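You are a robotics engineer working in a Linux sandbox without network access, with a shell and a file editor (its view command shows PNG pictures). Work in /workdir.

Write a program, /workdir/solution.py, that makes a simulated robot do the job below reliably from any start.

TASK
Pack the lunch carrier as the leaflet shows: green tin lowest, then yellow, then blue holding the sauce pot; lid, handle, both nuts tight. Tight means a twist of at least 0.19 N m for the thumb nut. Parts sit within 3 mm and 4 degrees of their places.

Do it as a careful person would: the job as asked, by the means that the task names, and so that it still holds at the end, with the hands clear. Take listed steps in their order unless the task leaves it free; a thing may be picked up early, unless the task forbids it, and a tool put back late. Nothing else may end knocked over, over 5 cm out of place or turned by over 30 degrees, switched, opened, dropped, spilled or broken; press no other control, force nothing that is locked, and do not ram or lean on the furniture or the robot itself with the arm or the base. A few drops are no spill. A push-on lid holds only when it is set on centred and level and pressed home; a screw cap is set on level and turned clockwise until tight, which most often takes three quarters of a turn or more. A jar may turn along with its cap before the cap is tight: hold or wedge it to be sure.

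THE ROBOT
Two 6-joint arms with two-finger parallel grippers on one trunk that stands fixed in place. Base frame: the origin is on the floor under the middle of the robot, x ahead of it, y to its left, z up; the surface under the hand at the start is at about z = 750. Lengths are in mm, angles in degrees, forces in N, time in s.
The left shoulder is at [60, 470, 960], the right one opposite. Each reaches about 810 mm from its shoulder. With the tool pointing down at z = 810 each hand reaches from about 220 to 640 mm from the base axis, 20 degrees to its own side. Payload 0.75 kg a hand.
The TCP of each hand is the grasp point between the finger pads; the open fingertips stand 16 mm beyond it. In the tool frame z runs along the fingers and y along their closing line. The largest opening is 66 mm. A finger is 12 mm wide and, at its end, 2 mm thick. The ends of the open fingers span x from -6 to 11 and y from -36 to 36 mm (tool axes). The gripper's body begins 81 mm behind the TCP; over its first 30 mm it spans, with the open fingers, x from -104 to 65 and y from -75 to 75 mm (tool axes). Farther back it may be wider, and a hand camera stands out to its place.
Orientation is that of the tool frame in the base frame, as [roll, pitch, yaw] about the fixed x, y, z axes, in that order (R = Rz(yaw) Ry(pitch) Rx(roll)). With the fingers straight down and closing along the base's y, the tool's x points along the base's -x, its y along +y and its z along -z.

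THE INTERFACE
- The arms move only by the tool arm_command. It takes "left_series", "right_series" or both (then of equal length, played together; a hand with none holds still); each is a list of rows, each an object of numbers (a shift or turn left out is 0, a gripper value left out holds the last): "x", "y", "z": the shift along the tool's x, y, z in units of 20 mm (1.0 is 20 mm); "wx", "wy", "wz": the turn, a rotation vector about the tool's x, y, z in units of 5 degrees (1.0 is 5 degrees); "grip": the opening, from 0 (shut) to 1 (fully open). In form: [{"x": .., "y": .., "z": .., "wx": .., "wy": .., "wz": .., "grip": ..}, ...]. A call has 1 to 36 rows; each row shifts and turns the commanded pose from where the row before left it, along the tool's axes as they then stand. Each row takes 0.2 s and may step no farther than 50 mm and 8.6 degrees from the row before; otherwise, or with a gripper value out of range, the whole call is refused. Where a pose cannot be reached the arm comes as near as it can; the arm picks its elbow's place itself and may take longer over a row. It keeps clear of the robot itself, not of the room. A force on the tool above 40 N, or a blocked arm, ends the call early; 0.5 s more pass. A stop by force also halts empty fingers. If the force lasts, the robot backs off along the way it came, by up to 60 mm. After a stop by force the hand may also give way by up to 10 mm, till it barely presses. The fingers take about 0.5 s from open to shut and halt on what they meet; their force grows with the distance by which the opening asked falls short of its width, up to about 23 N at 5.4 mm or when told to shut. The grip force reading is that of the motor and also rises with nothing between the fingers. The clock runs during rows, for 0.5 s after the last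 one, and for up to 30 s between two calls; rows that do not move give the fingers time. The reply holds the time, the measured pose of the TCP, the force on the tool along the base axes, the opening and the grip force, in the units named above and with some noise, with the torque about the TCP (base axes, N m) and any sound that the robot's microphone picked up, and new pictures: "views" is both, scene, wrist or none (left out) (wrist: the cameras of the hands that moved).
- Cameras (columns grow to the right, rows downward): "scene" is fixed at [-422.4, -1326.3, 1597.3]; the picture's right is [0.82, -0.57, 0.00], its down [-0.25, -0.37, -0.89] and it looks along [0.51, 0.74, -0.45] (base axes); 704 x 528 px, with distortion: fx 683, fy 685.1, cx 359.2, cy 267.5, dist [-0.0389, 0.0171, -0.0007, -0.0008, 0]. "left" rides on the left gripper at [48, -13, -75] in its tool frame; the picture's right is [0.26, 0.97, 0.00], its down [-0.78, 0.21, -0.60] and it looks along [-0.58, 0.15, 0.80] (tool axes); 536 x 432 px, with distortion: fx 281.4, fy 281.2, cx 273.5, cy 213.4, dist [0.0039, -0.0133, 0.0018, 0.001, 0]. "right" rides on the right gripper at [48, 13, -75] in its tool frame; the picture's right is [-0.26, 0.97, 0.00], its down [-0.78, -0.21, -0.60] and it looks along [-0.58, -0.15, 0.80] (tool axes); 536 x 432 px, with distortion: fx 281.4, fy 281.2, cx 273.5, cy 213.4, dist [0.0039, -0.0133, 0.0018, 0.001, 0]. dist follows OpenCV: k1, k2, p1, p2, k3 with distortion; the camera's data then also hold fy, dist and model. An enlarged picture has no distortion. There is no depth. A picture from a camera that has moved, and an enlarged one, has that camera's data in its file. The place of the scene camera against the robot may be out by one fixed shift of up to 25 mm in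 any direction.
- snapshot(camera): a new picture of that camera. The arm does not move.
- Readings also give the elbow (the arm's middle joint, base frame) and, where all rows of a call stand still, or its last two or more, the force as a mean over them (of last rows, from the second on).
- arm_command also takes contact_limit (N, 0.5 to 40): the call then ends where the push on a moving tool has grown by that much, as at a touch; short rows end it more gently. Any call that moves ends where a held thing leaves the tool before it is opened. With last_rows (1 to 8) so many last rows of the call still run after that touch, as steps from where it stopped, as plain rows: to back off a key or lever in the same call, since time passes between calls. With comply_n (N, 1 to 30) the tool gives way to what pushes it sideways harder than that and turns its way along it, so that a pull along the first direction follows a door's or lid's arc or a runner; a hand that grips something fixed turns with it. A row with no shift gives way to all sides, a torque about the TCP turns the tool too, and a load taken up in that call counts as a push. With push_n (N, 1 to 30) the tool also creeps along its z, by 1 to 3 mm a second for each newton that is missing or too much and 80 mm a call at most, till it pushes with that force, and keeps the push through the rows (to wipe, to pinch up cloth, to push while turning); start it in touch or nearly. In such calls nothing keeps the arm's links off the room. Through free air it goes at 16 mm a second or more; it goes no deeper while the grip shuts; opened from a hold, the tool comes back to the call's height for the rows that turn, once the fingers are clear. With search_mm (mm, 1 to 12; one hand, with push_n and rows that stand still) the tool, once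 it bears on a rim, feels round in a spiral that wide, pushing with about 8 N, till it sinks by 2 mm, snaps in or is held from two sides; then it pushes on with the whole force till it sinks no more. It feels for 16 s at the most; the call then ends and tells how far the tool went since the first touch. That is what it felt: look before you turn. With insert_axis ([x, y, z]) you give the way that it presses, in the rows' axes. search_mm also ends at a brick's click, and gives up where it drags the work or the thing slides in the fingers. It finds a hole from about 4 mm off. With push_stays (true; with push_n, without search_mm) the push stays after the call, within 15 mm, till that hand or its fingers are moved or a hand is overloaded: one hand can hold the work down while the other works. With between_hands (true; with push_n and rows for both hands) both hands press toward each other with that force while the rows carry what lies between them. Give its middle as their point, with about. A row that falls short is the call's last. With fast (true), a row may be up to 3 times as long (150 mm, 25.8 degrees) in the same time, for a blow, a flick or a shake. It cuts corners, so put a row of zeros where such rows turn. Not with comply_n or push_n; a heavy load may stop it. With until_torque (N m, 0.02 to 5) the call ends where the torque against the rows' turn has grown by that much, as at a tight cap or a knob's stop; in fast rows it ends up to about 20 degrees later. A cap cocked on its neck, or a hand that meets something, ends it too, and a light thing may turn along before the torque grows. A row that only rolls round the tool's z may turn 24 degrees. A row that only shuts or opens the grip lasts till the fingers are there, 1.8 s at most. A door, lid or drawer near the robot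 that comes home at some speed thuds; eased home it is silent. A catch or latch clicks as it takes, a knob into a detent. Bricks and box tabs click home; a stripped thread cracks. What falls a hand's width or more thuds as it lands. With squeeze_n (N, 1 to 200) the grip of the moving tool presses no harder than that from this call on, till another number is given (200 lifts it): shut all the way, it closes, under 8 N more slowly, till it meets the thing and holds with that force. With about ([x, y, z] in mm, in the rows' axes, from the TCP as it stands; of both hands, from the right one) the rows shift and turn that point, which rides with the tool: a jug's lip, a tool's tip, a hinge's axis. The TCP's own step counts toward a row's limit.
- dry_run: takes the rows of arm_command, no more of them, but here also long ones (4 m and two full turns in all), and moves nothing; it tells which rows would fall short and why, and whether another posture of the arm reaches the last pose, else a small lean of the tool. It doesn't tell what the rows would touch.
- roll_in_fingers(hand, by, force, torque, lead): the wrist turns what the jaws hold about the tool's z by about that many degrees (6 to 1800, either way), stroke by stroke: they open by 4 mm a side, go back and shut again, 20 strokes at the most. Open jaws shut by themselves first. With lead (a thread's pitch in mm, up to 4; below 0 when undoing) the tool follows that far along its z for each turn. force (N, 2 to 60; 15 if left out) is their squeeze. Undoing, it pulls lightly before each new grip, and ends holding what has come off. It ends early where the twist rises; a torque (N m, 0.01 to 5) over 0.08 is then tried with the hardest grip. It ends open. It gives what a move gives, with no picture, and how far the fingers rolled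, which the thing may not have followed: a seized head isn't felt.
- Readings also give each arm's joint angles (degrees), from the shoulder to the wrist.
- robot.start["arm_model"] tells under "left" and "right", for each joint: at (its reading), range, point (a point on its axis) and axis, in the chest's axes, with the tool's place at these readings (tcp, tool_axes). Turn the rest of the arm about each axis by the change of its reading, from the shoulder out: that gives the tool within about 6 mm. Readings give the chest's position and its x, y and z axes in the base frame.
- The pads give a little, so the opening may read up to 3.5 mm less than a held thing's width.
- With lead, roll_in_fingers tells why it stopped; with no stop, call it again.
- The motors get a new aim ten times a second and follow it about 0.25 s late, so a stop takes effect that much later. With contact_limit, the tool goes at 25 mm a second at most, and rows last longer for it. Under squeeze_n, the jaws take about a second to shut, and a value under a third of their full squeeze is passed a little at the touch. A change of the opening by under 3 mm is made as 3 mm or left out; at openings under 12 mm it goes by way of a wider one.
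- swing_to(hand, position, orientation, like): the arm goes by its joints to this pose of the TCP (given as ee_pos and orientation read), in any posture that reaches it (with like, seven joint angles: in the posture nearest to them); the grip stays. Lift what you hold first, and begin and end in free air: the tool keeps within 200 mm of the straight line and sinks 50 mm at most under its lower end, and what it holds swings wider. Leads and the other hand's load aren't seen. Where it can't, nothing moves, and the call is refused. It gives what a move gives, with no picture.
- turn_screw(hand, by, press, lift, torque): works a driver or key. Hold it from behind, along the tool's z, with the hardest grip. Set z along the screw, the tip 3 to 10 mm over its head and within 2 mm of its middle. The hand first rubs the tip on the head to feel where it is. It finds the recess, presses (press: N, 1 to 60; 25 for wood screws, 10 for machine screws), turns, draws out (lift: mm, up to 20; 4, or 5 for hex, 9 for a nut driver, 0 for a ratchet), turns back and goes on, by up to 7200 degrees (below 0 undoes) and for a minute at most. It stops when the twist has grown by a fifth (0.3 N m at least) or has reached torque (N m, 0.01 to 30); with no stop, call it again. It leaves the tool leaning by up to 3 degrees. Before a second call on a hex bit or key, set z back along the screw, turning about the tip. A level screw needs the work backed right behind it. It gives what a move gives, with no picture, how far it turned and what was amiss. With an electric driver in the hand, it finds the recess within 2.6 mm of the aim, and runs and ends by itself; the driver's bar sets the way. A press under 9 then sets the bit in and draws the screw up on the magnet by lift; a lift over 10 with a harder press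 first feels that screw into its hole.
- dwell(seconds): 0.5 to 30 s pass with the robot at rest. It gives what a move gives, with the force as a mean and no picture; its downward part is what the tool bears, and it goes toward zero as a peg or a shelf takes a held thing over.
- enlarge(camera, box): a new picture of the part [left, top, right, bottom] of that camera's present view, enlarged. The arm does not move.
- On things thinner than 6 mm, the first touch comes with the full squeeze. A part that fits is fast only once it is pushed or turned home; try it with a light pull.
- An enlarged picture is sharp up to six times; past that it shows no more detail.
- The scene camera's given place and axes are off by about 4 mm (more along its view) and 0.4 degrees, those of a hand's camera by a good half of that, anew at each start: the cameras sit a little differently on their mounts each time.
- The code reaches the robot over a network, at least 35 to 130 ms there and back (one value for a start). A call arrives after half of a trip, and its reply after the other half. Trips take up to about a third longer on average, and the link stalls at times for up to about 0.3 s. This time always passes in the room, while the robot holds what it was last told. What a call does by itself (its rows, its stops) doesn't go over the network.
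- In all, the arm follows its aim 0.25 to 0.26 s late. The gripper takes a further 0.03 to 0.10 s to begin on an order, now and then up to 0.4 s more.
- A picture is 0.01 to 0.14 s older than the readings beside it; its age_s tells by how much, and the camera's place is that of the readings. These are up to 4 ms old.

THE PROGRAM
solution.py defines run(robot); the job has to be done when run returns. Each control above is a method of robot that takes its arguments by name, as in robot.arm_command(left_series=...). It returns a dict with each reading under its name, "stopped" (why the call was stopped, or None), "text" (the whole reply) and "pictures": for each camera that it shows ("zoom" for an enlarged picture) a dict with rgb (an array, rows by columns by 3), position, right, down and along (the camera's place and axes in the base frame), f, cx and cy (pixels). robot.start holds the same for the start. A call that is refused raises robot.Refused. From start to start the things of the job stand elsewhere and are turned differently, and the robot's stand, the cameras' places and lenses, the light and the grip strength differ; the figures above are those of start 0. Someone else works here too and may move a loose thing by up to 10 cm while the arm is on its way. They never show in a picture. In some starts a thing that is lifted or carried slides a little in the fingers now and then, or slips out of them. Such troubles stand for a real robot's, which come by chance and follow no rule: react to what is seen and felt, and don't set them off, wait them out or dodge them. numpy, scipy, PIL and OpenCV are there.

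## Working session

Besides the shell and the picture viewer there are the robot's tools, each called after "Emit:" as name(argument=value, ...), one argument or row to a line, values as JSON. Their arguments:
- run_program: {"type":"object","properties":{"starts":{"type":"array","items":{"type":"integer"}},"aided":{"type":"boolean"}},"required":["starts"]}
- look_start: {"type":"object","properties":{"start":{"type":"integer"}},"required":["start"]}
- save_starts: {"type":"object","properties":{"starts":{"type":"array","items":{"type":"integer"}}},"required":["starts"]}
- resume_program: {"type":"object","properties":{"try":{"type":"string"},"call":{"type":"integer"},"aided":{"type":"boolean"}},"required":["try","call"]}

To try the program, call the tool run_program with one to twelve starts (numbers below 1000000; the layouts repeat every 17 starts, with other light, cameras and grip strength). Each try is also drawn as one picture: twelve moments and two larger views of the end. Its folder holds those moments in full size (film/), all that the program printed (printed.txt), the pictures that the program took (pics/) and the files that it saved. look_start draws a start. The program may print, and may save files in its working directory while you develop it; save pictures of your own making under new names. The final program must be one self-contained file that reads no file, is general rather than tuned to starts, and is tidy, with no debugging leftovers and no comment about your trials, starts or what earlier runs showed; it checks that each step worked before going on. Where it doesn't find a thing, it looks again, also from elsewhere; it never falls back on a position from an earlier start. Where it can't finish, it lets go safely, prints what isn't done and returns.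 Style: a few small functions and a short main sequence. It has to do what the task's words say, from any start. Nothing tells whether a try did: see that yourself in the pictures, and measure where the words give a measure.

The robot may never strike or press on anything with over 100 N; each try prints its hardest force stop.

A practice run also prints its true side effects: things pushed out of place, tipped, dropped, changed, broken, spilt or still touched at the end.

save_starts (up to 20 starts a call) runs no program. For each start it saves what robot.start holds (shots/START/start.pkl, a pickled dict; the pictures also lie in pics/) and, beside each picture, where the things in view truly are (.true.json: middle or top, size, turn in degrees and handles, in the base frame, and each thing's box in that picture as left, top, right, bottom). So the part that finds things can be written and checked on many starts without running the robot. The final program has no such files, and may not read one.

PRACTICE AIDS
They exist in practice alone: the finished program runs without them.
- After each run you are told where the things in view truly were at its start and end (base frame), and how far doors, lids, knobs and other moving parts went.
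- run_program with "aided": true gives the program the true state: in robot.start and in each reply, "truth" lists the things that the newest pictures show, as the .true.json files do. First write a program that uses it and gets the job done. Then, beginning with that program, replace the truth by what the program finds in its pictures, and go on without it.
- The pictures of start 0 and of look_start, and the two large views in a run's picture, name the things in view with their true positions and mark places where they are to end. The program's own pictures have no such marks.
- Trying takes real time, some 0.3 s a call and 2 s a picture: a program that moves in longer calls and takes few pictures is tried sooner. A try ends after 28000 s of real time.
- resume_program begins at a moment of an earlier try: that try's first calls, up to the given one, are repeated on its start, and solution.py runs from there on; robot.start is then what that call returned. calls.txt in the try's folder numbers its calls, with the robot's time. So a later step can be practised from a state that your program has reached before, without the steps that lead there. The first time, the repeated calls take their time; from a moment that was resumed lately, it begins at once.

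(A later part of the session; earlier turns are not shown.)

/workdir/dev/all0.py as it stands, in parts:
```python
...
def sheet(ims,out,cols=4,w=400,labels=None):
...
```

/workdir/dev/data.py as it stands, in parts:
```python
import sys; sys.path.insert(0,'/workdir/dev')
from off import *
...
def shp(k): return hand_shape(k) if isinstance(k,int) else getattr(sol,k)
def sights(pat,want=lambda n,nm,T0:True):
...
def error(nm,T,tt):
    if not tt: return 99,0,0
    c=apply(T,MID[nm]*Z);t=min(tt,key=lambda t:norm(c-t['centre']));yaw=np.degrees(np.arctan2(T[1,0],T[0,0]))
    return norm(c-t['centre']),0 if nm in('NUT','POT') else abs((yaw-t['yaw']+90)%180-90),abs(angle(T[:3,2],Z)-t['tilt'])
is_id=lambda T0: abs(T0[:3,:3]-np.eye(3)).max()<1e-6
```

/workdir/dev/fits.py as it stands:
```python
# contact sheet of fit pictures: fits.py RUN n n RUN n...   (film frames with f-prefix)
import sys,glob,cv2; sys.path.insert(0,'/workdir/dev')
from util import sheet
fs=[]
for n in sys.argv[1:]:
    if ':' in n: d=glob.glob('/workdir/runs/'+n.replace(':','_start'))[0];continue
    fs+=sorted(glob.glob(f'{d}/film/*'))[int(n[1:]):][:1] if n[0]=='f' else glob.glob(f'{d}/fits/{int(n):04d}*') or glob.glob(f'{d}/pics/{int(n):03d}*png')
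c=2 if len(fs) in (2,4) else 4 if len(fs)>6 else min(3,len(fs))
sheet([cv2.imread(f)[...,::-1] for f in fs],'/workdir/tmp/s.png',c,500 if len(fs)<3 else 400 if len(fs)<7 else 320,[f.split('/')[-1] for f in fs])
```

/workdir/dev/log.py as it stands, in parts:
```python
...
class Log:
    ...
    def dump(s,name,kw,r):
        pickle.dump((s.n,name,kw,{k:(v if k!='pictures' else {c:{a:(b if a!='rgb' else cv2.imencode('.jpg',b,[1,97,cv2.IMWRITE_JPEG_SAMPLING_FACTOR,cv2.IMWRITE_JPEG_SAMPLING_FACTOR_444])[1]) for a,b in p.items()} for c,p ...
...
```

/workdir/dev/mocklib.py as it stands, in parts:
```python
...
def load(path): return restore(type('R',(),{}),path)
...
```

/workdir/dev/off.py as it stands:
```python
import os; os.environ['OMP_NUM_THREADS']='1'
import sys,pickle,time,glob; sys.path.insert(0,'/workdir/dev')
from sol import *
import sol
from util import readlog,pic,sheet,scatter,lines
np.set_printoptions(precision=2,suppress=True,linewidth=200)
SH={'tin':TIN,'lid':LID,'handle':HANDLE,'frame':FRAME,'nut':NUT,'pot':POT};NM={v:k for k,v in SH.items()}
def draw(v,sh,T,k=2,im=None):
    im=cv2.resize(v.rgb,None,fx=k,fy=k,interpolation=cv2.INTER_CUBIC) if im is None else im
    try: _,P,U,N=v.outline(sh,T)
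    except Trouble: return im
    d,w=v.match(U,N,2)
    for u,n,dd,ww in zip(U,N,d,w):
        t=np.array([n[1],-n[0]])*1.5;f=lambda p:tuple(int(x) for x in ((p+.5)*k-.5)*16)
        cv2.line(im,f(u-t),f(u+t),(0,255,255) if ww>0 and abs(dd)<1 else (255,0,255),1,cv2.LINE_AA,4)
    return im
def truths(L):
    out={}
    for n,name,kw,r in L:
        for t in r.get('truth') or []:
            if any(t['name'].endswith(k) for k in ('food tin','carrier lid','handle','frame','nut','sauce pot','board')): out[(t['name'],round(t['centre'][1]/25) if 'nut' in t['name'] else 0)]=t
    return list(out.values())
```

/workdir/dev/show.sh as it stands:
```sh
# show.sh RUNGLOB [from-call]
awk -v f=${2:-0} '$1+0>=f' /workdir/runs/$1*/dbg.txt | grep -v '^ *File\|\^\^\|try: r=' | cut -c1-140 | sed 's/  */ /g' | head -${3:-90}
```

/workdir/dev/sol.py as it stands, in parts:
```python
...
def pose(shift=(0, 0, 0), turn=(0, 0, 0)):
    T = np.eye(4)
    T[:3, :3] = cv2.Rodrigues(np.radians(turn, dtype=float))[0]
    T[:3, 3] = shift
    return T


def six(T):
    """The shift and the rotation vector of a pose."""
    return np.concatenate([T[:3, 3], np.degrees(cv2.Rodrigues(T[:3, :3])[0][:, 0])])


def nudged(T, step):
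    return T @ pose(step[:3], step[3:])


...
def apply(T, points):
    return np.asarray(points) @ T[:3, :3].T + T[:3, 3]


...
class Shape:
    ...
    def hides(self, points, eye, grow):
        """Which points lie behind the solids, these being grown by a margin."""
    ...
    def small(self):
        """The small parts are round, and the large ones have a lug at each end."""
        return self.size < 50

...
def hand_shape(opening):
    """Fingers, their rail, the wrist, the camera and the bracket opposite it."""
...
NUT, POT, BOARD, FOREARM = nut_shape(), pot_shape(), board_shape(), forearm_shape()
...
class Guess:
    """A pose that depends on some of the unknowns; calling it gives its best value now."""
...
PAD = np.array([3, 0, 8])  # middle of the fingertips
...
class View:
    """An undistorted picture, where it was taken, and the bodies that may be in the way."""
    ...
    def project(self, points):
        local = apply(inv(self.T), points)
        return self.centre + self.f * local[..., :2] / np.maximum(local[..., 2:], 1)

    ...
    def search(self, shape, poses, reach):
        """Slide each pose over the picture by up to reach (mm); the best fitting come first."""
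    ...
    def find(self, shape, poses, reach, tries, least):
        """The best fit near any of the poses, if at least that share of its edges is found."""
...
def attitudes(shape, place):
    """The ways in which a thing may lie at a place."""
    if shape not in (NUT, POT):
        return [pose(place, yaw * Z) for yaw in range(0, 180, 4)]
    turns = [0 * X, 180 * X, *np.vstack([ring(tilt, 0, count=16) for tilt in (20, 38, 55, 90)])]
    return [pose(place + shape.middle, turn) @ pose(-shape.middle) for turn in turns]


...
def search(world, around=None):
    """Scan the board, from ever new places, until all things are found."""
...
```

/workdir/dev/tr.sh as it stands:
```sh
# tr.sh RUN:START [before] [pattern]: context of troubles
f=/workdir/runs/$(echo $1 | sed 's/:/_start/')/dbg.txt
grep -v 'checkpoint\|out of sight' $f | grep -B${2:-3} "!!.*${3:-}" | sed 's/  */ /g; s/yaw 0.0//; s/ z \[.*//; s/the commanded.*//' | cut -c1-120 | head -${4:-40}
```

```bash
cd /workdir && sh dev/show.sh 038_start76 540 200 | grep -v "out of sight\|trimmed\| roll" | sed 's/  */ /g; s/yaw 0.0//; s/ z \[.*//' | cut -c1-110 | head -62
```

```text
 546 1219 saw nut r 0.75/102 n 1 [ 449.4 -190.6 907.9] err [-1.7 -4.6 -0.1]  tilt 0.1/0
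 548 1223 == checkpoint fit_part nut cpu 151 unknowns 912
 551 1229 saw nut r 0.82/102 n 5 flat [ 564.2 -140.7 758. ] err [-0.8 -5.7 0. ]  tilt 0.0/0
 552 1229 no fit FRAME [ 436. -119. 758.] 0.45/146
 554 1233 no fit FRAME [ 436. -119. 758.] 0.44/155
 554 1233 !! shift lost the frame
 554 1233 == checkpoint RECOVER lost the frame cpu 155 unknowns 924
 559 1248 saw handle l 0.80/131 n 1 [ 439.3 -118.4 900.5] err [-0.8 -0.8 1.2] yaw 0.2 tilt 0.9/0
 560 1248 saw frame l 0.69/71 n 1 [ 439.2 -119. 763. ] err [-0.9 -0.8 5. ] yaw -1.1 tilt 0.6/0
 563 1260 saw handle l 0.64/124 n 2 [ 439.7 -121.6 899.1] err [-0.6 -3.7 -0.3] yaw 0.2 tilt 1.0/0
 564 1260 no fit FRAME [ 439. -119. 763.] 0.47/121
 567 1275 saw handle l 0.61/144 n 3 [ 439.8 -121.8 898.8] err [-0.3 -3.9 -0.5] yaw 0.2 tilt 0.4/0
 568 1275 saw frame l 0.66/105 n 2 flat [ 439.5 -122.5 758.1] err [-0.5 -3.6 0.1] yaw -1.2 tilt 0.0/0
 568 1275 == checkpoint fit_part nut cpu 165 unknowns 966
 571 1292 saw nut r 0.72/102 n 6 flat [ 564.2 -139.8 758. ] err [-0.8 -4.8 0. ]  tilt 0.0/0
 572 1292 saw frame r 0.71/116 n 3 flat [ 439. -122.6 758.1] err [-1. -3.6 0.1] yaw -1.5 tilt 0.0/0
 572 1292 PICK nut right lean 30 [ 0. -7. 16.] -> [ 555. -215. 758. 0. 0. -1.]
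 575 1297 no fit NUT [ 564. -140. 758.] 0.43/102
 575 1297 !! pick lost the nut
 575 1297 == checkpoint RECOVER lost the nut cpu 169 unknowns 978
 576 1300 SCAN right [ 492. -139. 758.]
 580 1306 saw handle r 0.87/157 n 4 [ 439.6 -121.8 898.6] err [-0.5 -3.8 -0.7] yaw 0.2 tilt 0.5/0
 581 1306 saw nut r 1.00/102 n 1 flat [ 564.4 -139.3 758. ] err [-0.6 -4.3 -0. ]  tilt 0.0/0
 581 1306 == checkpoint fit_part nut cpu 172 unknowns 990
 583 1315 saw nut r 0.99/102 n 2 flat [ 564.4 -139.2 758. ] err [-0.6 -4.2 -0. ]  tilt 0.0/0
 584 1315 saw frame r 0.62/110 n 4 flat [ 439. -122.5 758.1] err [-1.1 -3.6 0.1] yaw -1.5 tilt 0.0/0
 584 1315 PICK nut right lean 30 [ 0. -7. 16.] -> [ 555. -215. 758. 0. 0. -1.]
 587 1320 saw nut r 0.66/84 n 3 flat [ 564.5 -139.6 758. ] err [-0.5 -4.6 -0. ]  tilt 0.0/0
 594 1331 held 24.8
 597 1337 let go 24.8
 600 1340 saw nut r 0.90/102 n 1 flat [ 553.6 -214.9 758. ] err [-1.4 -4.9 -0. ]  tilt 0.0/0
 600 1340 == checkpoint fit_part nut cpu 177 unknowns 1026
 600 1340 PICK nut right lean 0 [-1. -3. 19.] -> [429. -55. 907. 0. -0. 38.]
 602 1345 saw nut r 0.78/102 n 2 flat [ 553.5 -214.8 758. ] err [-1.5 -4.8 -0. ]  tilt 0.0/0
 611 1358 held 24.4
 613 1371 == checkpoint start_nut nut cpu 179 unknowns 1038
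 615 1372 saw nut r 0.89/46 n 1 [425. -56.1 952.3] err [-1. -4.2 -0.7]  tilt 0.8/1
 617 1381 saw nut l 0.53/39 n 2 [426.2 -54.9 956.6] err [ 0.1 -3.1 0.6]  tilt 1.5/1
 618 1381 saw frame l 0.60/143 n 1 flat [ 438.8 -121.9 758. ] err [-1.2 -2.9 -0. ] yaw -0.7 tilt 0.0/0
 621 1395 saw nut l 0.56/46 n 3 [426.8 -54.7 958.9] err [ 0.6 -3.8 0.9]  tilt 2.0/1
 622 1395 saw frame l 0.62/133 n 2 flat [ 439.2 -122.2 758. ] err [-0.8 -3.1 0. ] yaw -1.2 tilt 0.0/0
 626 1401 saw nut l 0.51/85 n 1 [433.4 -43. 931.5] err [4.4 6.7 4.5]  tilt 1.8/1
 626 1401 off_seat nut [12.8 24.5 1.8]
 637 1415 no fit NUT [430. -54. 928.] 0.50/90
 637 1415 off_seat nut [ 1. 20.8 1.3]
 637 1415 off_seat nut [ 1. 20.8 1.3]
 641 1426 saw nut r 0.98/48 n 2 [430. -69.5 914.7] err [-0.9 -4.3 -0.3]  tilt 2.2/1
 641 1426 off_seat nut [14.6 7.7 2.2]
 646 1440 saw nut r 0.98/46 n 1 [427.5 -52.2 948.9] err [-0.7 -4. -1.1]  tilt 2.5/3
 648 1444 no fit NUT [428. -53. 950.] 0.45/100
 649 1444 no fit FRAME [ 439. -122. 758.] 0.08/132
 652 1457 saw nut l 0.53/70 n 2 [427.8 -52.9 952.8] err [-0.3 -3.5 -1.2]  tilt 3.4/3
 653 1457 no fit FRAME [ 439. -122. 758.] 0.22/139
 655 1465 no fit NUT [428. -53. 954.] 0.30/109
 656 1465 no fit FRAME [ 439. -122. 758.] 0.33/123
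 659 1475 saw nut l 0.62/50 n 3 [428.5 -53. 955.9] err [-0.7 -3.6 -1.1]  tilt 3.7/3
 660 1475 no fit FRAME [ 439. -122. 758.] 0.07/139
 663 1489 no fit NUT [428. -53. 958.] 0.47/57
 664 1489 no fit FRAME [ 439. -122. 758.] 0.25/132
 666 1494 no fit NUT [428. -53. 958.] 0.44/34
 667 1494 no fit FRAME [ 439. -122. 758.] 0.13/166
 667 1494 !! measure lost the frame
```

```bash
cd /workdir && python dev/fits.py 038:76 575 615 626 637 646 648 038:80 160 038:68 490 494 501 038:79 664 667
```

```text
(no output)
```

View /workdir/tmp/s.png

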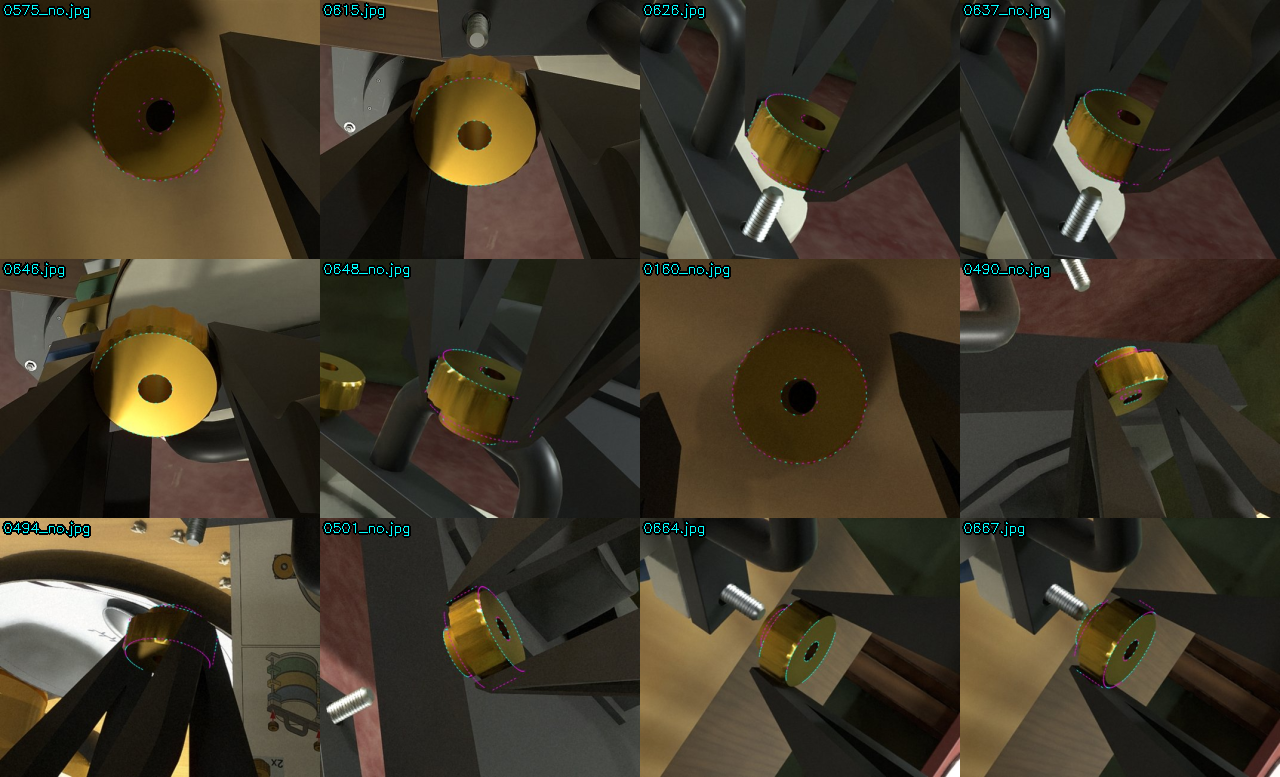

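```bash
cd /workdir && cat > tmp/t2.py <<'EOF'
import sys; sys.path.insert(0,'/workdir/dev')
from data import *
D=[]
for d,n,nm,v,T0,b,tt in sights('038:*',lambda n,nm,T0:nm in('NUT','POT')):
    D.append((d,n,nm,v.rgb,v.f,v.centre,v.T,[(([k for k,s in vars(sol).items() if s is sh]+[o for o in range(70) if hand_shape(o) is sh])[0],T) for sh,T in v.bodies],T0,tt))
pickle.dump(D,open('tmp/small.pkl','wb'));print(len(D))
EOF
python tmp/t2.py; cat > tmp/t3.py <<'EOF'
import sys; sys.path.insert(0,'/workdir/dev')
from data import *
D=pickle.load(open('tmp/small.pkl','rb'))
for cap in map(float,sys.argv[1:]):
  R={}
  for d,n,nm,rgb,f,c,C,bodies,T0,tt in D:
    sh=shp(nm);dist=norm(T0[:3,3]-C[:3,3]);k=min(1,cap/(f/dist))
    v=View(dict(rgb=cv2.resize(rgb,None,fx=k,fy=k,interpolation=cv2.INTER_AREA),f=f*k,cx=(c[0]+.5)*k-.5,cy=(c[1]+.5)*k-.5),Guess(C.copy),[(shp(a),T) for a,T in bodies])
    e0=error(nm,T0,tt)[0]
    if is_id(T0) and abs(T0[2,3]-758)<1e-3: kind='id';F=v.find(sh,attitudes(sh,T0[:3,3]),20,8,0)
    else:
        kind='other' if T0[2,3]>800 and dist>200 else 'own' if T0[2,3]>800 else 'board'
        F=v.find(sh,[T0 @ pose(sh.middle, t) @ pose(-sh.middle) for t in 5*np.array([0*Z,X,-X,Y,-Y])],12,2,0)
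    ok=F and error(nm,F.T,tt);there=e0<(45 if kind=='id' else 14)
    R.setdefault((nm,kind,'there' if there else 'ABSENT' if e0>40 else 'near'),[]).append(F.share*(1 if not there or ok[2]<12 else -1) if F else 0)
  for k,s in sorted(R.items()):
    s=np.array(s);t=.64 if k[1]=='id' else .5
    if k[2]!='near': print(cap,*k,len(s),'pass %.2f'%(s>t).mean(),'wrongpass',(s<-t).sum(),np.percentile(s,[5,25,50,100]))
EOF
(python tmp/t3.py 20 3 > tmp/o1 & python tmp/t3.py 4 2.3 > tmp/o2; wait); cat tmp/o1 tmp/o2 | sort -k2,4 -k1,1n
```

```text
652
2.3 NUT board there 136 pass 0.98 wrongpass 3 [0.58 0.8  0.88 1.  ]
3.0 NUT board there 136 pass 0.99 wrongpass 1 [0.58 0.81 0.88 1.  ]
4.0 NUT board there 136 pass 0.99 wrongpass 1 [0.58 0.79 0.87 1.  ]
20.0 NUT board there 136 pass 0.97 wrongpass 2 [0.56 0.75 0.82 1.  ]
2.3 NUT id ABSENT 25 pass 0.00 wrongpass 0 [0.14 0.24 0.37 0.54]
3.0 NUT id ABSENT 25 pass 0.00 wrongpass 0 [0.12 0.2  0.37 0.48]
4.0 NUT id ABSENT 25 pass 0.00 wrongpass 0 [0.02 0.2  0.3  0.49]
20.0 NUT id ABSENT 25 pass 0.00 wrongpass 0 [0.02 0.21 0.3  0.49]
2.3 NUT id there 34 pass 0.71 wrongpass 3 [-0.89  0.59  0.86  1.  ]
3.0 NUT id there 34 pass 0.82 wrongpass 1 [0.09 0.69 0.89 1.  ]
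4.0 NUT id there 34 pass 0.79 wrongpass 1 [-0.42  0.69  0.87  1.  ]
20.0 NUT id there 34 pass 0.76 wrongpass 2 [-0.6   0.69  0.85  1.  ]
2.3 NUT other there 104 pass 0.78 wrongpass 0 [0.   0.52 0.58 0.88]
3.0 NUT other there 104 pass 0.64 wrongpass 1 [0.   0.46 0.54 0.91]
4.0 NUT other there 104 pass 0.62 wrongpass 1 [0.   0.45 0.53 0.9 ]
20.0 NUT other there 104 pass 0.55 wrongpass 0 [0.   0.41 0.51 0.91]
2.3 NUT own there 196 pass 1.00 wrongpass 0 [0.7  0.76 0.82 1.  ]
3.0 NUT own there 196 pass 1.00 wrongpass 0 [0.72 0.78 0.86 1.  ]
4.0 NUT own there 196 pass 0.99 wrongpass 0 [0.72 0.79 0.85 1.  ]
20.0 NUT own there 196 pass 0.99 wrongpass 0 [0.65 0.74 0.78 1.  ]
2.3 POT board there 62 pass 1.00 wrongpass 0 [0.79 0.81 0.84 1.  ]
3.0 POT board there 62 pass 1.00 wrongpass 0 [0.75 0.79 0.83 0.97]
4.0 POT board there 62 pass 0.98 wrongpass 0 [0.71 0.76 0.8  0.95]
20.0 POT board there 62 pass 0.98 wrongpass 0 [0.69 0.73 0.77 0.92]
2.3 POT id ABSENT 2 pass 0.00 wrongpass 0 [0.27 0.3  0.33 0.39]
3.0 POT id ABSENT 2 pass 0.00 wrongpass 0 [0.26 0.28 0.32 0.39]
4.0 POT id ABSENT 2 pass 0.00 wrongpass 0 [0.31 0.33 0.37 0.43]
20.0 POT id ABSENT 2 pass 0.00 wrongpass 0 [0.31 0.33 0.35 0.41]
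2.3 POT id there 12 pass 1.00 wrongpass 0 [0.76 0.82 0.86 0.93]
3.0 POT id there 12 pass 1.00 wrongpass 0 [0.69 0.74 0.83 0.89]
4.0 POT id there 12 pass 0.83 wrongpass 2 [-0.82  0.66  0.75  0.88]
20.0 POT id there 12 pass 0.92 wrongpass 1 [-0.01  0.71  0.77  0.88]
2.3 POT other there 40 pass 1.00 wrongpass 0 [0.7  0.71 0.78 0.91]
3.0 POT other there 40 pass 1.00 wrongpass 0 [0.66 0.7  0.74 0.89]
4.0 POT other there 40 pass 1.00 wrongpass 0 [0.63 0.67 0.7  0.85]
20.0 POT other there 40 pass 1.00 wrongpass 0 [0.57 0.63 0.68 0.83]
2.3 POT own there 30 pass 1.00 wrongpass 0 [0.7  0.75 0.82 1.  ]
3.0 POT own there 30 pass 1.00 wrongpass 0 [0.68 0.71 0.83 0.98]
4.0 POT own there 30 pass 1.00 wrongpass 0 [0.63 0.68 0.76 0.92]
20.0 POT own there 30 pass 1.00 wrongpass 0 [0.57 0.65 0.69 0.95]
```

```bash
cd /workdir && cat > tmp/t4.py <<'EOF'
import sys; sys.path.insert(0,'/workdir/dev')
from data import *
D=pickle.load(open('tmp/small.pkl','rb'));ims=[];lab=[]
S=[x for x in D if x[2]=='NUT' and x[8][2,3]>920 and norm(x[8][:3,3]-x[6][:3,3])>200 and error('NUT',x[8],x[9])[0]<12]
for d,n,nm,rgb,f,c,C,bodies,T0,tt in S[::len(S)//12][:12]:
    v=View(dict(rgb=rgb,f=f,cx=c[0],cy=c[1]),Guess(C.copy),[(shp(a),T) for a,T in bodies])
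    F=v.find(NUT,[T0],12,1,0);sh=(v.project(apply(F.T,NUT.middle))-v.project(apply(T0,NUT.middle))) if F else 0
    yy,xx=np.mgrid[0:432:2,0:536:2];P=apply(C,np.c_[(np.c_[xx.ravel(),yy.ravel()]-c-sh)/f,np.ones(xx.size)]*600)
    m=np.zeros(len(P),bool)
    for a,T in bodies:
        if isinstance(a,int) and norm(T[:3,3]-T0[:3,3])<40: m|=hand_shape(a).hides(apply(inv(T),P),apply(inv(T),C[:3,3]),0)
    im=(255*(rgb/255.)**.6).astype(np.uint8);cs,_=cv2.findContours(m.reshape(xx.shape).astype(np.uint8),cv2.RETR_LIST,cv2.CHAIN_APPROX_SIMPLE)
    cv2.drawContours(im,[k*2 for k in cs],-1,(0,255,0),1);ims.append(im);lab.append('%s %d'%(d[-2:],n))
sheet(ims,'/workdir/tmp/s.png',4,300,lab)
EOF
python tmp/t4.py
```

```text
(no output)
```

View /workdir/tmp/s.png

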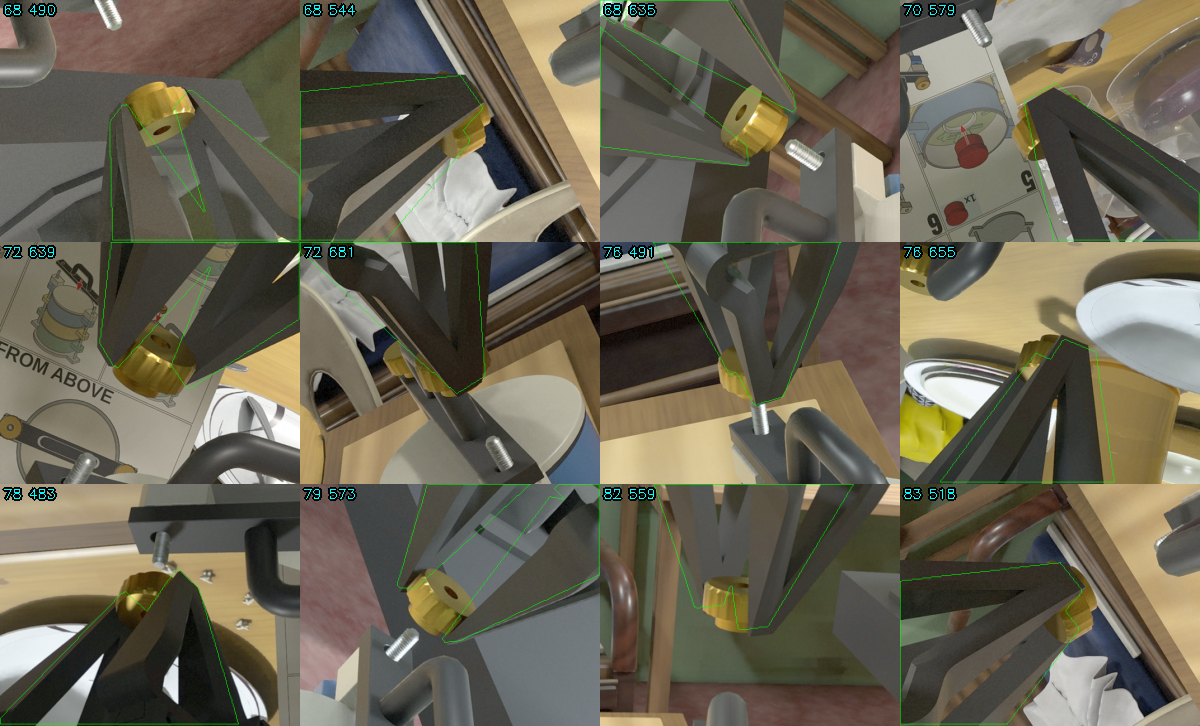

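```bash
cd /workdir && cat > tmp/t4.py <<'EOF'
import sys; sys.path.insert(0,'/workdir/dev')
from data import *
D=pickle.load(open('tmp/small.pkl','rb'));out={}
for d,n,nm,rgb,f,c,C,bodies,T0,tt in D:
    if not(nm=='NUT' and T0[2,3]>930 and norm(T0[:3,3]-C[:3,3])<130): continue
    v=View(dict(rgb=rgb,f=f,cx=c[0],cy=c[1]),Guess(C.copy),[(shp(a),T) for a,T in bodies])
    F=v.find(NUT,[T0],12,1,.6)
    for i,(a,T) in enumerate([b for b in bodies if isinstance(b[0],int)]):
        if F and norm(T[:3,3]-T0[:3,3])<40: out.setdefault(d[-2:],[]).append('%s%s'%('lr'[i],apply(inv(T)@F.T,9*Z).round(1)))
for k,v in out.items(): print(k,*v)
EOF
python tmp/t4.py; grep -A2 SURVEYED runs/038_start{68,82}/dbg.txt | cut -c27-220 | sed 's/  */ /g'
```

```text
68 r[ 1.6  0.3 11.3] r[ 1.9  0.2 10.8] l[ 3.  -0.   8.4]
70 r[ 2.3 -0.9  9.3] l[3.4 0.6 9.1]
72 r[ 3.5 -1.9 11. ] r[ 1.4 -1.6 11.8] r[ 1.8 -1.2 10.9]
76 r[ 1.6 -0.2  9.8] r[ 1.7 -0.4  9.3] r[ 1.9 -0.4  9.7]
78 r[0.1 0.6 9.2] l[ 2.4 -0.4 10.1]
79 r[ 1.4 -1.5 10.6] l[1.9 0.7 9.6]
82 r[ 1.  -1.1  9.3] l[ 2.4  0.7 10. ]
83 r[ 1.9 -0.8 12.3] l[2.  0.6 9.4]
84 r[ 1.2  0.5 10.4] l[ 2.9 -0.2 10.5]
 77 190 SURVEYED board [488. -40. 758. 0. 0. -0.7] 
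 [ 1.2 -0.2 0.1 -4.9 -1.3 0.6 0. 0.2 -0.1 -0.2 0. 0. 5.2 -4.2 -0.2 0.3 -0. -0.3 -1. 3.2 -1.2 -0.1 -0. 0. ] 
 [-0.7 -0.5 -0.6 1.8 -2. -3.8 0. 0. 0.3 -0.3 -0.2 0. -1.6 -0.8 0.6 -0.1 0.6 -0.1 -1.7 0.4 3.6 0.1 0.1 0. ]

 65 169 SURVEYED board [492. 14. 758. 0. 0. -0.7] 
 [ 0.4 0.3 -0. -1.3 -1.6 -2.2 0. -0.2 -0.1 0. -0.1 -0.1 1.1 -1.1 0.2 0.3 0.1 -0.2 0.9 1.4 -4.7 -0.1 0.1 0.1] 
 [ 0. -0.2 -0.5 -1.5 1.4 0.9 0. 0. 0.3 -0.1 0. 0.1 6.6 -0.9 2.9 -0.1 0.4 0. 2.1 -1.6 -0.8 -0.3 -0.1 -0.2]
```

```bash
cd /workdir && for s in 83 72; do for a in l r; do echo $s $a; grep " $a " runs/038_start$s/mov.txt | sed 's/  */ /g; s/\[ /[/g' | grep "goal \[5. -12. 100" | awk 'NR%3==0' | sed 's/goal.*bias/bias/; s/way.*//' | tr '\n' ' '; echo; done; done; awk '$1>=698 && $1<=737 && $2=="l"' runs/038_start83/mov.txt | sed 's/  */ /g'; grep -c "out of reach" runs/03[58]*/printed.txt | grep -v :0
```

```text
83 l

83 r

72 l

72 r

699 l 4 goal [ 49.3 45.2 45.6 -6.2 88.8 155. ] miss [ 0.02 0.06 -0.06 0.13 0.17 0.01] bias [ 0.34 -3. 3. -1.5 -2.45 0.98] way [ 0 0 0 -1 -1 1] tcp [-0.8 -0.2 -0.2]
700 l 9 goal [ 49.3 46.8 33. -6.2 99.8 154.7] miss [-0.02 1.68 -2.61 -0.16 0.61 0.13] bias [ 0.36 -3. 3. -1.35 -3. 0.86] way [ 0 1 -1 -1 1 -1] tcp [ 3.8 -3.1 -2.9]
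701 l 27 goal [ 5 -12 100 0 75 0] miss [ 0.48 0.35 1.32 -0.63 -1.97 0.83] bias [-0.12 -3. 1.68 -0.72 -1.03 0.03] way [-1 -1 1 1 -1 -1] tcp [ 2.9 -0.9 -8.6]
720 l 12 goal [ 46.8 46.5 24.2 -3.5 108.5 152.7] miss [ 0.03 0.91 1.38 -0.11 -0.68 0.15] bias [-0.03 -0.91 -1.38 0.11 0.68 -0.15] way [ 0 -1 1 1 1 -1] tcp [ 0.5 -0.4 -15.6]
722 l 27 goal [ 5 -12 100 0 75 0] miss [-0.45 -0.83 -0.91 0.29 0.85 -0.31] bias [ 0.42 -0.08 -0.47 -0.17 -0.17 0.16] way [-1 -1 1 1 -1 -1] tcp [-1.7 1.9 10. ]
736 l 28 goal [ 48.1 53.2 20.6 -4.4 106. 156.3] miss [ 0.43 -0.97 3.13 -0.43 -2.03 0.1 ] bias [-0.01 0.88 -3. 0.25 1.86 0.06] way [ 1 1 -1 -1 1 1] tcp [-1.9 -2.1 -6.3]
runs/038_start83/printed.txt:1
```

```bash
cd /workdir && for s in 69 74 82 83; do echo "== $s"; grep -v "checkpoint\|out of sight\|trimmed" runs/038_start$s/dbg.txt | grep -E "PICK|held thing|held [0-9]" | sed 's/  */ /g; s/!! send.*stopped in/SLIP/; s/ (.*//; s/ lean / /; s/\[[^]]*\] -> \[[^]]*\]//' | awk '{$2="";printf "%s;",$0}' | sed 's/  */ /g; s/PICK //g'; echo; done; cat dev/track.py | head -12
```

```text
== 69
113 handle right 0;123 held 9.4;135 nut right 0;145 held 24.2;157 nut left 15;166 held 24.2;183 frame right 15;192 SLIP row 5;206 frame right 15;219 held 5.5;235 green tin left 15;243 held 3.1;278 yellow tin right 0;290 held 2.3;324 blue tin left 15;333 held 2.3;371 sauce pot left 15;380 held 33.5;407 lid right 0;417 held 21.4;452 handle right 30;463 held 10.5;
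== 74
141 handle right 0;154 held 8.1;168 yellow tin right 0;176 held 2.2;189 frame right 15;197 held 5.5;210 green tin left 30;219 held 3.7;225 green tin right 0;234 held 3.0;235 SLIP row 4;241 green tin right 0;249 held 3.3;282 yellow tin right 0;290 held 2.2;291 SLIP row 6;
== 82
86 handle left 0;95 held 10.8;107 nut right 30;118 held 25.8;131 nut left 0;144 held 24.9;160 frame left 30;175 SLIP row 5;190 frame left 30;198 held 5.7;204 green tin left 0;213 held 3.3;256 yellow tin right 15;264 SLIP row 6;270 yellow tin right 15;279 held 3.3;315 blue tin left 0;325 held 2.1;357 sauce pot left 15;366 held 33.9;396 lid right 0;410 held 21.6;447 handle left 30;457 held 10.8;526 nut right 0;535 SLIP row 6;541 nut right 0;549 held 24.3;625 nut left 0;635 held 24.6;799 SLIP row 12;
== 83
116 handle right 0;123 SLIP row 5;135 handle right 0;144 held 10.6;155 green tin left 0;164 held 2.3;177 frame right 0;190 held 5.5;196 green tin left 15;205 held 3.2;241 yellow tin right 0;250 held 2.3;284 blue tin left 15;293 held 3.0;334 sauce pot left 15;344 held 33.8;369 lid right 0;379 lid right 0;388 held 21.7;433 handle right 30;448 held 10.6;482 nut right 0;490 SLIP row 5;496 nut right 0;509 held 24.9;576 nut left 30;588 held 25.1;594 nut left 0;606 held 24.5;
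# track.py RUN:START name from to : true pose of a thing per call
import pickle,sys,glob
f=open(glob.glob('/workdir/runs/%s*/log.pkl'%sys.argv[1].replace(':','_start'))[0],'rb');last=None
while True:
    try: n,name,kw,r=pickle.load(f)
    except EOFError: break
    if int(sys.argv[3])<=n<=int(sys.argv[4]):
        rows=kw.get('left_series') or kw.get('right_series') or [];s='left' if 'left_series' in kw else 'right'
        tt=[([int(v) for v in t['centre']],t['yaw'],t['tilt']) for t in r.get('truth') or [] if sys.argv[2] in t['name'] and 'yaw' in t]
        if rows or tt!=last: print(n,*(('%.0f'%r['time_s'],s[0],len(rows),[round(v) for v in r[s+'_ee_pos']],'w',r[s+'_grip_width'],'f',r[s+'_gripper_force'],(r['stopped'] or '')[:17],'SOUND' if 'thud' in r['text'] else '') if rows else ()),tt if tt!=last else '')
        last=tt
```

```bash
cd /workdir && python dev/track.py 038:74 green 232 238; python dev/track.py 038:74 yellow 288 296; python dev/track.py 038:82 yellow 262 268; python dev/track.py 038:82 frame 173 180;  python dev/track.py 038:83 handle 121 126; python dev/track.py 038:82 nut 533 540 | cut -c1-150; python dev/track.py 035:63 yellow 425 440; python - <<'EOF'
import pickle,numpy as np
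for d,N in (('038_start74',(235,291)),('035_start63',range(425,440))):
    f=open(f'/workdir/runs/{d}/log.pkl','rb')
    while 1:
        try:n,name,kw,r=pickle.load(f)
        except EOFError: break
        if n in N and r.get('stopped'):
            rows=kw.get('left_series') or kw.get('right_series');print(d,n,[(round(20*np.hypot(x.get('x',0),x.get('y',0))),round(20*x.get('z',0))) for x in rows[:9]],[l for l in r['text'].split('\n') if 'sound' in l.lower() or 'heard' in l])
EOF
```

```text
232 486 r 1 [446, -47, 800] w 3.0 f 25.0   [([496, -37, 779], -79.0, 0)]
233 488 r 6 [444, -49, 808] w 3.0 f 26.0   [([492, -40, 785], -79.0, 2)]
234 490 r 6 [447, -46, 850] w 3.0 f 25.4   [([496, -35, 828], -78.0, 0)]
235 492 r 24 [446, -47, 935] w 0.0 f 19.3 stopped in row 4   [([451, -41, 779], -71.0, 0)]
236 493 r 1 [446, -47, 935] w 11.8 f 0.0   
237 496 r 13 [440, -53, 972] w 11.8 f 0.1   
238 500 r 15 [480, -104, 1058] w 11.8 f 0.0   
288 601 r 1 [450, -359, 799] w 2.2 f 25.3   [([496, -339, 780], -117.0, 0)]
289 603 r 6 [448, -360, 817] w 2.2 f 25.5   [([494, -341, 796], -117.0, 1)]
290 605 r 6 [450, -360, 850] w 2.2 f 24.8   [([496, -341, 829], -117.0, 1)]
291 607 r 15 [450, -360, 982] w 0.0 f 18.9 stopped in row 6  SOUND [([347, -384, 63], -132.0, 53)]
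292 608 r 1 [450, -360, 981] w 11.8 f 0.1   [([355, -363, 21], -156.0, 0)]
293 611 r 13 [450, -360, 1024] w 11.8 f 0.0   
294 615 r 15 [488, -442, 1062] w 11.8 f 0.1   
295 617 r 1 [489, -442, 1062] w 65.9 f 0.1   
262 579 r 6 [391, -172, 800] w 22.8 f 0.0   [([442, -167, 779], -91.0, 0)]
263 580 r 1 [391, -172, 800] w 3.3 f 24.9   [([440, -166, 779], -90.0, 0)]
264 582 r 6 [392, -172, 821] w 0.0 f 20.0 stopped in row 6   [([441, -170, 779], -91.0, 0)]
265 584 r 1 [391, -171, 821] w 12.0 f 0.1   
266 587 r 13 [390, -172, 864] w 12.0 f 0.1   
267 592 r 22 [466, -287, 1024] w 12.0 f 0.1   
268 593 r 1 [466, -288, 1023] w 65.7 f 0.0   
173 381 l 1 [520, 92, 887] w 5.4 f 25.5   [([524, 17, 839], -91.0, 0)]
174 382 l 6 [519, 95, 901] w 5.7 f 24.6   [([522, 23, 849], -90.0, 3)]
175 384 l 6 [520, 88, 948] w 0.0 f 19.7 stopped in row 5   [([522, 18, 839], -90.0, 0)]
176 386 l 1 [520, 88, 948] w 12.0 f 0.0   
177 389 l 13 [519, 90, 985] w 12.0 f 0.0   
178 392 l 11 [482, 67, 1090] w 12.0 f 0.1   
179 393 l 1 [481, 66, 1090] w 66.0 f 0.1   
121 297 r 6 [370, -92, 802] w 31.0 f 0.1   [([370, -95, 781], -90.0, 0)]
122 298 r 1 [370, -92, 801] w 10.6 f 22.8   
123 300 r 5 [369, -93, 822] w 0.0 f 18.2 stopped in row 5   [([369, -97, 781], -90.0, 0)]
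124 301 r 1 [370, -92, 822] w 12.0 f 0.1   
125 304 r 13 [369, -94, 864] w 12.0 f 0.1   
126 308 r 15 [464, -221, 1068] w 12.0 f 0.0   
533 1107 r 3 [421, -298, 776] w 34.5 f 0.1   [([474, 272, 765], -131.0, 0), ([425, -297, 765], -42.0, 0)]
534 1108 r 1 [421, -299, 776] w 24.3 f 25.2   [([474, 272, 765], -131.0, 0), ([423, -296, 765], -43.0, 0)]
535 1110 r 6 [421, -300, 798] w 0.0 f 19.8 stopped in row 6   [([474, 272, 765], -131.0, 0), ([423, -298, 765], -45.0, 0)]
536 1111 r 1 [421, -300, 798] w 12.0 f 0.0   
537 1114 r 13 [420, -300, 842] w 12.0 f 0.0   
538 1119 r 20 [410, -414, 1052] w 12.0 f 0.0   
539 1120 r 1 [410, -414, 1053] w 66.0 f 0.1   
425 868 l 24 [429, 345, 1078] w 23.0 f 0.1   [([619, 272, 777], -133.0, 8)]
426 869 l 1 [429, 345, 1078] w 65.9 f 0.0   
429 872 l 8 [458, 282, 1068] w 65.9 f 0.0   
432 876 l 12 [438, 473, 1085] w 65.9 f 0.0   
435 881 l 18 [411, 442, 1088] w 65.9 f 0.2   
436 887 r 26 [458, -122, 1052] w 65.9 f 0.0   
038_start74 235 [(1, -25), (1, -25), (3, -25), (5, -25), (6, -24), (0, 0), (10, 1), (8, -2), (9, -2)] []
038_start74 291 [(4, -31), (1, -32), (2, -33), (5, -33), (0, 0), (23, 12), (22, -1), (22, -1), (22, 0)] ['heard: thud, thud']
```

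```bash
cd /workdir && grep "held thing" runs/035_start63/dbg.txt | grep send | cut -c1-30; python dev/track.py 035:63 yellow 416 422; python dev/track.py 035:63 handle 140 144; python dev/track.py 038:69 frame 190 193; python dev/track.py 038:83 nut 488 490 | cut -c1-150; sh dev/tr.sh 038:82 9 "row 12" 14; sh dev/tr.sh 038:83 3 "lost the lid" 6; python - <<'EOF'
import re,numpy as np
for s in (83,72,68,84):
  for side in 'lr':
    B=[np.array(re.findall(r'\[(.*?)\]',l)[2].split(),float) for l in open(f'/workdir/runs/038_start{s}/mov.txt') if l.split()[1]==side and re.search(r'goal \[ *5\.? +-12',l)]
    print(s,side,len(B),*[b.round(1) for b in B[1::max(1,len(B)//3)]])
EOF
```

```text
 142    298 !! send the left a
 407    830 !! send the left a
416 [([619, 272, 777], -133.0, 8)]
417 850 l 19 [504, 563, 1059] w 65.7 f 0.0   
421 852 l 1 [504, 564, 1060] w 23.0 f 0.0   
422 858 l 29 [568, 264, 858] w 23.0 f 0.0   
140 294 l 2 [385, 85, 805] w 30.9 f 0.1   [([388, 90, 781], -90.0, 0)]
141 295 l 1 [385, 85, 804] w 10.6 f 25.6   [([388, 90, 781], -89.0, 1)]
142 298 l 6 [382, 86, 823] w 0.0 f 20.3 stopped in row 6  SOUND [([591, 53, 87], 76.0, 77)]
143 299 l 1 [382, 86, 823] w 12.0 f 0.0   [([575, 70, 8], 69.0, 97)]
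144 302 l 13 [382, 88, 864] w 12.0 f 0.0   
190 400 r 1 [520, -112, 888] w 5.5 f 32.9   [([524, -37, 839], -91.0, 0)]
191 402 r 6 [518, -113, 899] w 5.5 f 32.9   [([522, -40, 847], -91.0, 2)]
192 404 r 6 [522, -111, 941] w 0.0 f 25.3 stopped in row 5   [([520, -39, 839], -92.0, 0)]
193 405 r 1 [522, -111, 942] w 12.1 f 0.1   
488 1039 r 6 [513, -211, 776] w 34.8 f 0.1   [([327, -53, 760], 16.0, 33), ([514, -208, 765], -64.0, 0)]
489 1040 r 1 [513, -210, 776] w 24.9 f 23.4   
490 1042 r 5 [512, -211, 794] w 0.0 f 17.9 stopped in row 5   [([327, -53, 760], 16.0, 33), ([513, -209, 765], -67.0, 0)]
 774 1684 saw lid l 0.69/100 n 2 [435.2 15.4 879.2] err [ 4.2 -3.4 0.2] yaw -0.2 tilt 0.6/1
 775 1684 saw frame l 0.60/78 n 2 flat [434.2 14.4 758. ] err [ 4.2 -3.6 0. ] yaw -1.0 tilt 0.0/0
 780 1698 trimmed in 1 [-1.5 -0.3 -2.4] w 42.0
 784 1707 saw nut r 0.67/93 n 1 [417.1 -51.8 908. ] err [ 4. -3.7 -0. ]  tilt 0.9/0
 787 1713 trimmed in 1 [-0.1 0. -1.2] w 34.8
 790 1725 roll r q6 154 [411.5 -46.5 914.8] w 24.3 F [2.4, -0.1, 9.0] Mz 0.16
 793 1735 roll r q6 -155 [411. -43.3 917.8] w 35.4 F [-1.1, -2.2, 0.2] Mz -0.02
 794 1735 saw nut r 0.92/102 n 1 [404.3 -55.6 907.1] err [ 4.3 -3.6 0.1]  tilt 0.1/0
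 797 1742 trimmed in 3 [-0.3 -0.5 -0.9] w 35.4
 799 1747 !! send the right arm stopped: stopped in row 12 (right hand): the held thing left the tool; 
 368 800 off_seat sauce pot [1.7 0.7 0.5]
 369 802 PICK lid right lean 0 [63. -0. 22.] -> [421. -2. 879. 0. 0. -93.]
 373 817 no fit LID [ 450. -472. 758.] 0.17/174
 373 817 !! pick lost the lid
83 l 20 [ 0.1 -0.9 -0.3  0.   0.2  0.3] [-0.  -1.5 -0.7 -0.1  0.3 -0.3] [ 0.3  0.  -0.6 -0.2 -0.1 -0.2] [ 0.3 -0.4 -0.4 -0.2  0.1  0. ]
83 r 19 [ 0.1 -0.5 -0.6 -0.2 -0.2  0.1] [ 1.4  0.3 -0.6 -1.6  0.2  1.4] [ 0.3  0.8 -0.2 -1.2  0.   0.3]
72 l 17 [-0.3 -0.8 -0.1  0.1 -0.1 -0.4] [-0.2 -0.6 -0.6 -0.2  0.1 -0.1] [-0.3 -0.7 -0.3 -0.  -0.1 -0.6] [ 1.6 -0.5 -0.7 -2.1  0.6  1.2]
72 r 13 [ 0.2 -0.6 -0.2 -0.1 -0.2  0.1] [-0.1 -0.8 -0.1  0.1  0.2  0. ] [ 0.4  0.3 -0.8 -0.8  0.6  0.5]
68 l 14 [-0.1 -0.6 -0.6 -0.2 -0.1  0.2] [ 0.1 -0.5 -0.7 -0.2  0.4 -0.2] [-0.5 -1.  -0.2 -0.  -0.3 -0.3] [ 1.2  1.7 -1.2 -1.5  0.5  0.8]
68 r 14 [ 0.1 -0.6  0.  -0.2 -0.3  0.2] [-0.3 -0.2 -0.8  0.2  0.3 -0.6] [-0.4 -0.8 -0.3  0.1  0.2 -0.7] [ 1.4 -0.4  0.5 -1.7 -0.1  2.4]
84 l 11 [-0.3 -0.7 -0.2  0.  -0.3 -0.4] [-0.3 -0.8 -0.3  0.2 -0.3 -0.2] [-0.1 -0.7 -0.2 -0.2  0.   0.3] [ 1.5  1.6 -1.1 -1.7  0.4  0.7]
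84 r 14 [-0.1 -0.7 -0.3  0.1 -0.1 -0.1] [ 0.2 -0.8 -0.1 -0.3 -0.1  0.3] [ 0.1 -1.1  0.2 -0.1 -0.3  0.7] [ 1.1 -0.2  0.1 -1.5  0.1  1.7]
```

```bash
cd /workdir && python - <<'EOF'
import sys; sys.path.insert(0,'/workdir/dev')
from off import *
def rd(r,s):
    a,b,c=r[s+'_orientation'];return pose(r[s+'_ee_pos'],c*Z)@pose(turn=b*Y)@pose(turn=a*X)
for d,s,lo,hi in (('038_start83','left',640,702),('038_start82','right',786,800)):
    f=open(f'/workdir/runs/{d}/log.pkl','rb');aim=None
    while 1:
        try:n,name,kw,r=pickle.load(f)
        except EOFError: break
        if name=='swing_to' and kw['hand']==s: a,b,c=kw['orientation'];aim=pose(kw['position'],c*Z)@pose(turn=b*Y)@pose(turn=a*X)
        rows=kw.get(s+'_series')
        if rows and aim is not None:
            for x in rows: aim=nudged(aim,np.array([x.get(k,0) for k in ('x','y','z','wx','wy','wz')])*[20,20,20,5,5,5])
            R=rd(r,s)
            if lo<=n<=hi and (len(rows)>8 or d[-1]=='2'): print(n,len(rows),'q6 %.0f'%r[s+'_joint angles'][6],'pad',apply(R,PAD).round(1),'aim-read',(aim-R)[:3,3].round(1),six(aim@inv(R))[3:].round(1),'w',r[s+'_grip_width'],'F',r[s+'_contact_force'],(r['stopped'] or '')[:60])
            if r['stopped']: aim=R
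EOF
```

```text
655 36 q6 -123 pad [434.4  60.2 919.5] aim-read [-0.9  1.4 14. ] [-0.2 -2.4 -0.6] w 24.9 F [-6.3, 8.6, -0.4] 
658 36 q6 130 pad [434.   59.1 922.4] aim-read [-0.5  2.1 19.7] [-1.1 -2.7  0.6] w 35.0 F [4.7, -4.7, 1.9] 
662 36 q6 -131 pad [435.3  60.4 920.2] aim-read [-2.4  2.  10.3] [-0.  -2.  -0.5] w 24.9 F [4.5, -3.3, 8.5] 
665 36 q6 131 pad [433.4  59.9 918.4] aim-read [-0.5  2.1 20.7] [-0.9 -2.7  0.3] w 35.0 F [2.8, -1.7, 0.4] 
670 36 q6 -123 pad [436.1  60.3 920.4] aim-read [-1.6  3.3  6.6] [ 0.3 -1.8 -0.4] w 24.3 F [2.1, -1.2, 9.5] 
673 36 q6 131 pad [434.8  60.7 914.9] aim-read [-0.4  2.5 20.7] [-1.1 -2.7  0.5] w 35.3 F [3.8, -5.2, 1.1] 
683 36 q6 -123 pad [435.9  59.9 916.7] aim-read [-1.   3.7  8.2] [ 0.2 -2.1 -0.4] w 24.3 F [-1.8, 2.8, 5.3] 
686 36 q6 131 pad [435.1  59.2 916.6] aim-read [-0.2  3.9 16.9] [-0.6 -2.7  0.5] w 35.3 F [2.3, -2.2, 1.1] 
693 36 q6 -123 pad [436.9  59.7 916.1] aim-read [-2.1  3.3  8.1] [-0.1 -1.8 -0.4] w 24.3 F [-1.0, 2.5, 5.3] 
696 36 q6 131 pad [435.7  58.6 917.9] aim-read [-0.9  3.8 14.9] [-0.7 -2.6  0.8] w 35.7 F [-6.6, 7.2, -3.1] 
700 10 q6 155 pad [443.9  56.6 965.6] aim-read [-1.6  4.2  9.9] [-0.2 -2.1  0.3] w 35.3 F [-9.2, 10.3, -3.6] 
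701 28 q6 1 pad [ 415.2  438.1 1068.4] aim-read [-11.4   4.6  14.8] [ 0.4 -3.5  0.2] w 35.3 F [6.2, -1.7, 3.2] 
786 6 q6 -158 pad [410.4 -45.1 916.6] aim-read [ -1.   -1.5 -13.3] [-1.   1.4  0.3] w 34.8 F [1.9, 1.6, 2.2] 
787 2 q6 -158 pad [409.2 -44.8 916.5] aim-read [ -1.4  -2.1 -13.2] [-1.2  1.5  0.3] w 34.8 F [-2.3, -1.7, 1.3] 
788 1 q6 -158 pad [409.5 -45.6 916.3] aim-read [ -1.7  -1.3 -13. ] [-1.1  1.5  0.3] w 24.9 F [-3.9, -6.0, 0.6] 
789 36 q6 123 pad [411.8 -47.1 915.2] aim-read [ -3.9   1.6 -11.2] [-0.3  1.3 -0.3] w 24.3 F [-1.8, -4.8, 3.8] 
790 5 q6 154 pad [411.5 -46.5 914.8] aim-read [ -3.7   1.  -10.9] [-0.4  1.2 -0.1] w 24.3 F [2.4, -0.1, 9.0] 
791 1 q6 155 pad [410.7 -44.5 914.2] aim-read [ -2.8  -1.  -10.2] [-0.7  1.3  0.3] w 35.4 F [-0.9, -0.7, 0.7] 
792 36 q6 -131 pad [411.9 -43.5 917.4] aim-read [-3.3 -1.6 -4.8] [-0.4  1.   0.8] w 35.4 F [-1.3, -1.5, -0.6] 
793 4 q6 -155 pad [411.  -43.3 917.8] aim-read [-2.4 -1.8 -5.2] [-0.5  0.8  0.6] w 35.4 F [-1.1, -2.2, 0.2] 
795 8 q6 -155 pad [400.7 -45.2 914.5] aim-read [-3.5 -1.3 -2.6] [-0.5  1.   0.4] w 35.4 F [-0.7, -1.8, -2.0] 
796 7 q6 -155 pad [394.3 -47.8 915.5] aim-read [-0.9 -1.7  6.9] [0.4 0.1 0.4] w 35.4 F [5.3, 6.9, -1.1] 
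797 4 q6 -155 pad [396.2 -49.2 915.7] aim-read [ 0.1 -0.9  6.5] [ 0.6 -0.1  0.3] w 35.4 F [0.8, 1.4, -1.6] 
798 1 q6 -155 pad [396.5 -49.4 915.9] aim-read [-0.2 -0.7  6.3] [ 0.6 -0.1  0.3] w 24.9 F [2.0, 2.6, 0.5] 
799 36 q6 -71 pad [390.1 -39.3 915.5] aim-read [  7.1 -17.2 -11.1] [ 10.2  -2.  165.2] w 0.0 F [0.7, 3.5, 0.2] stopped in row 12 (right hand): the held thing left the tool
```

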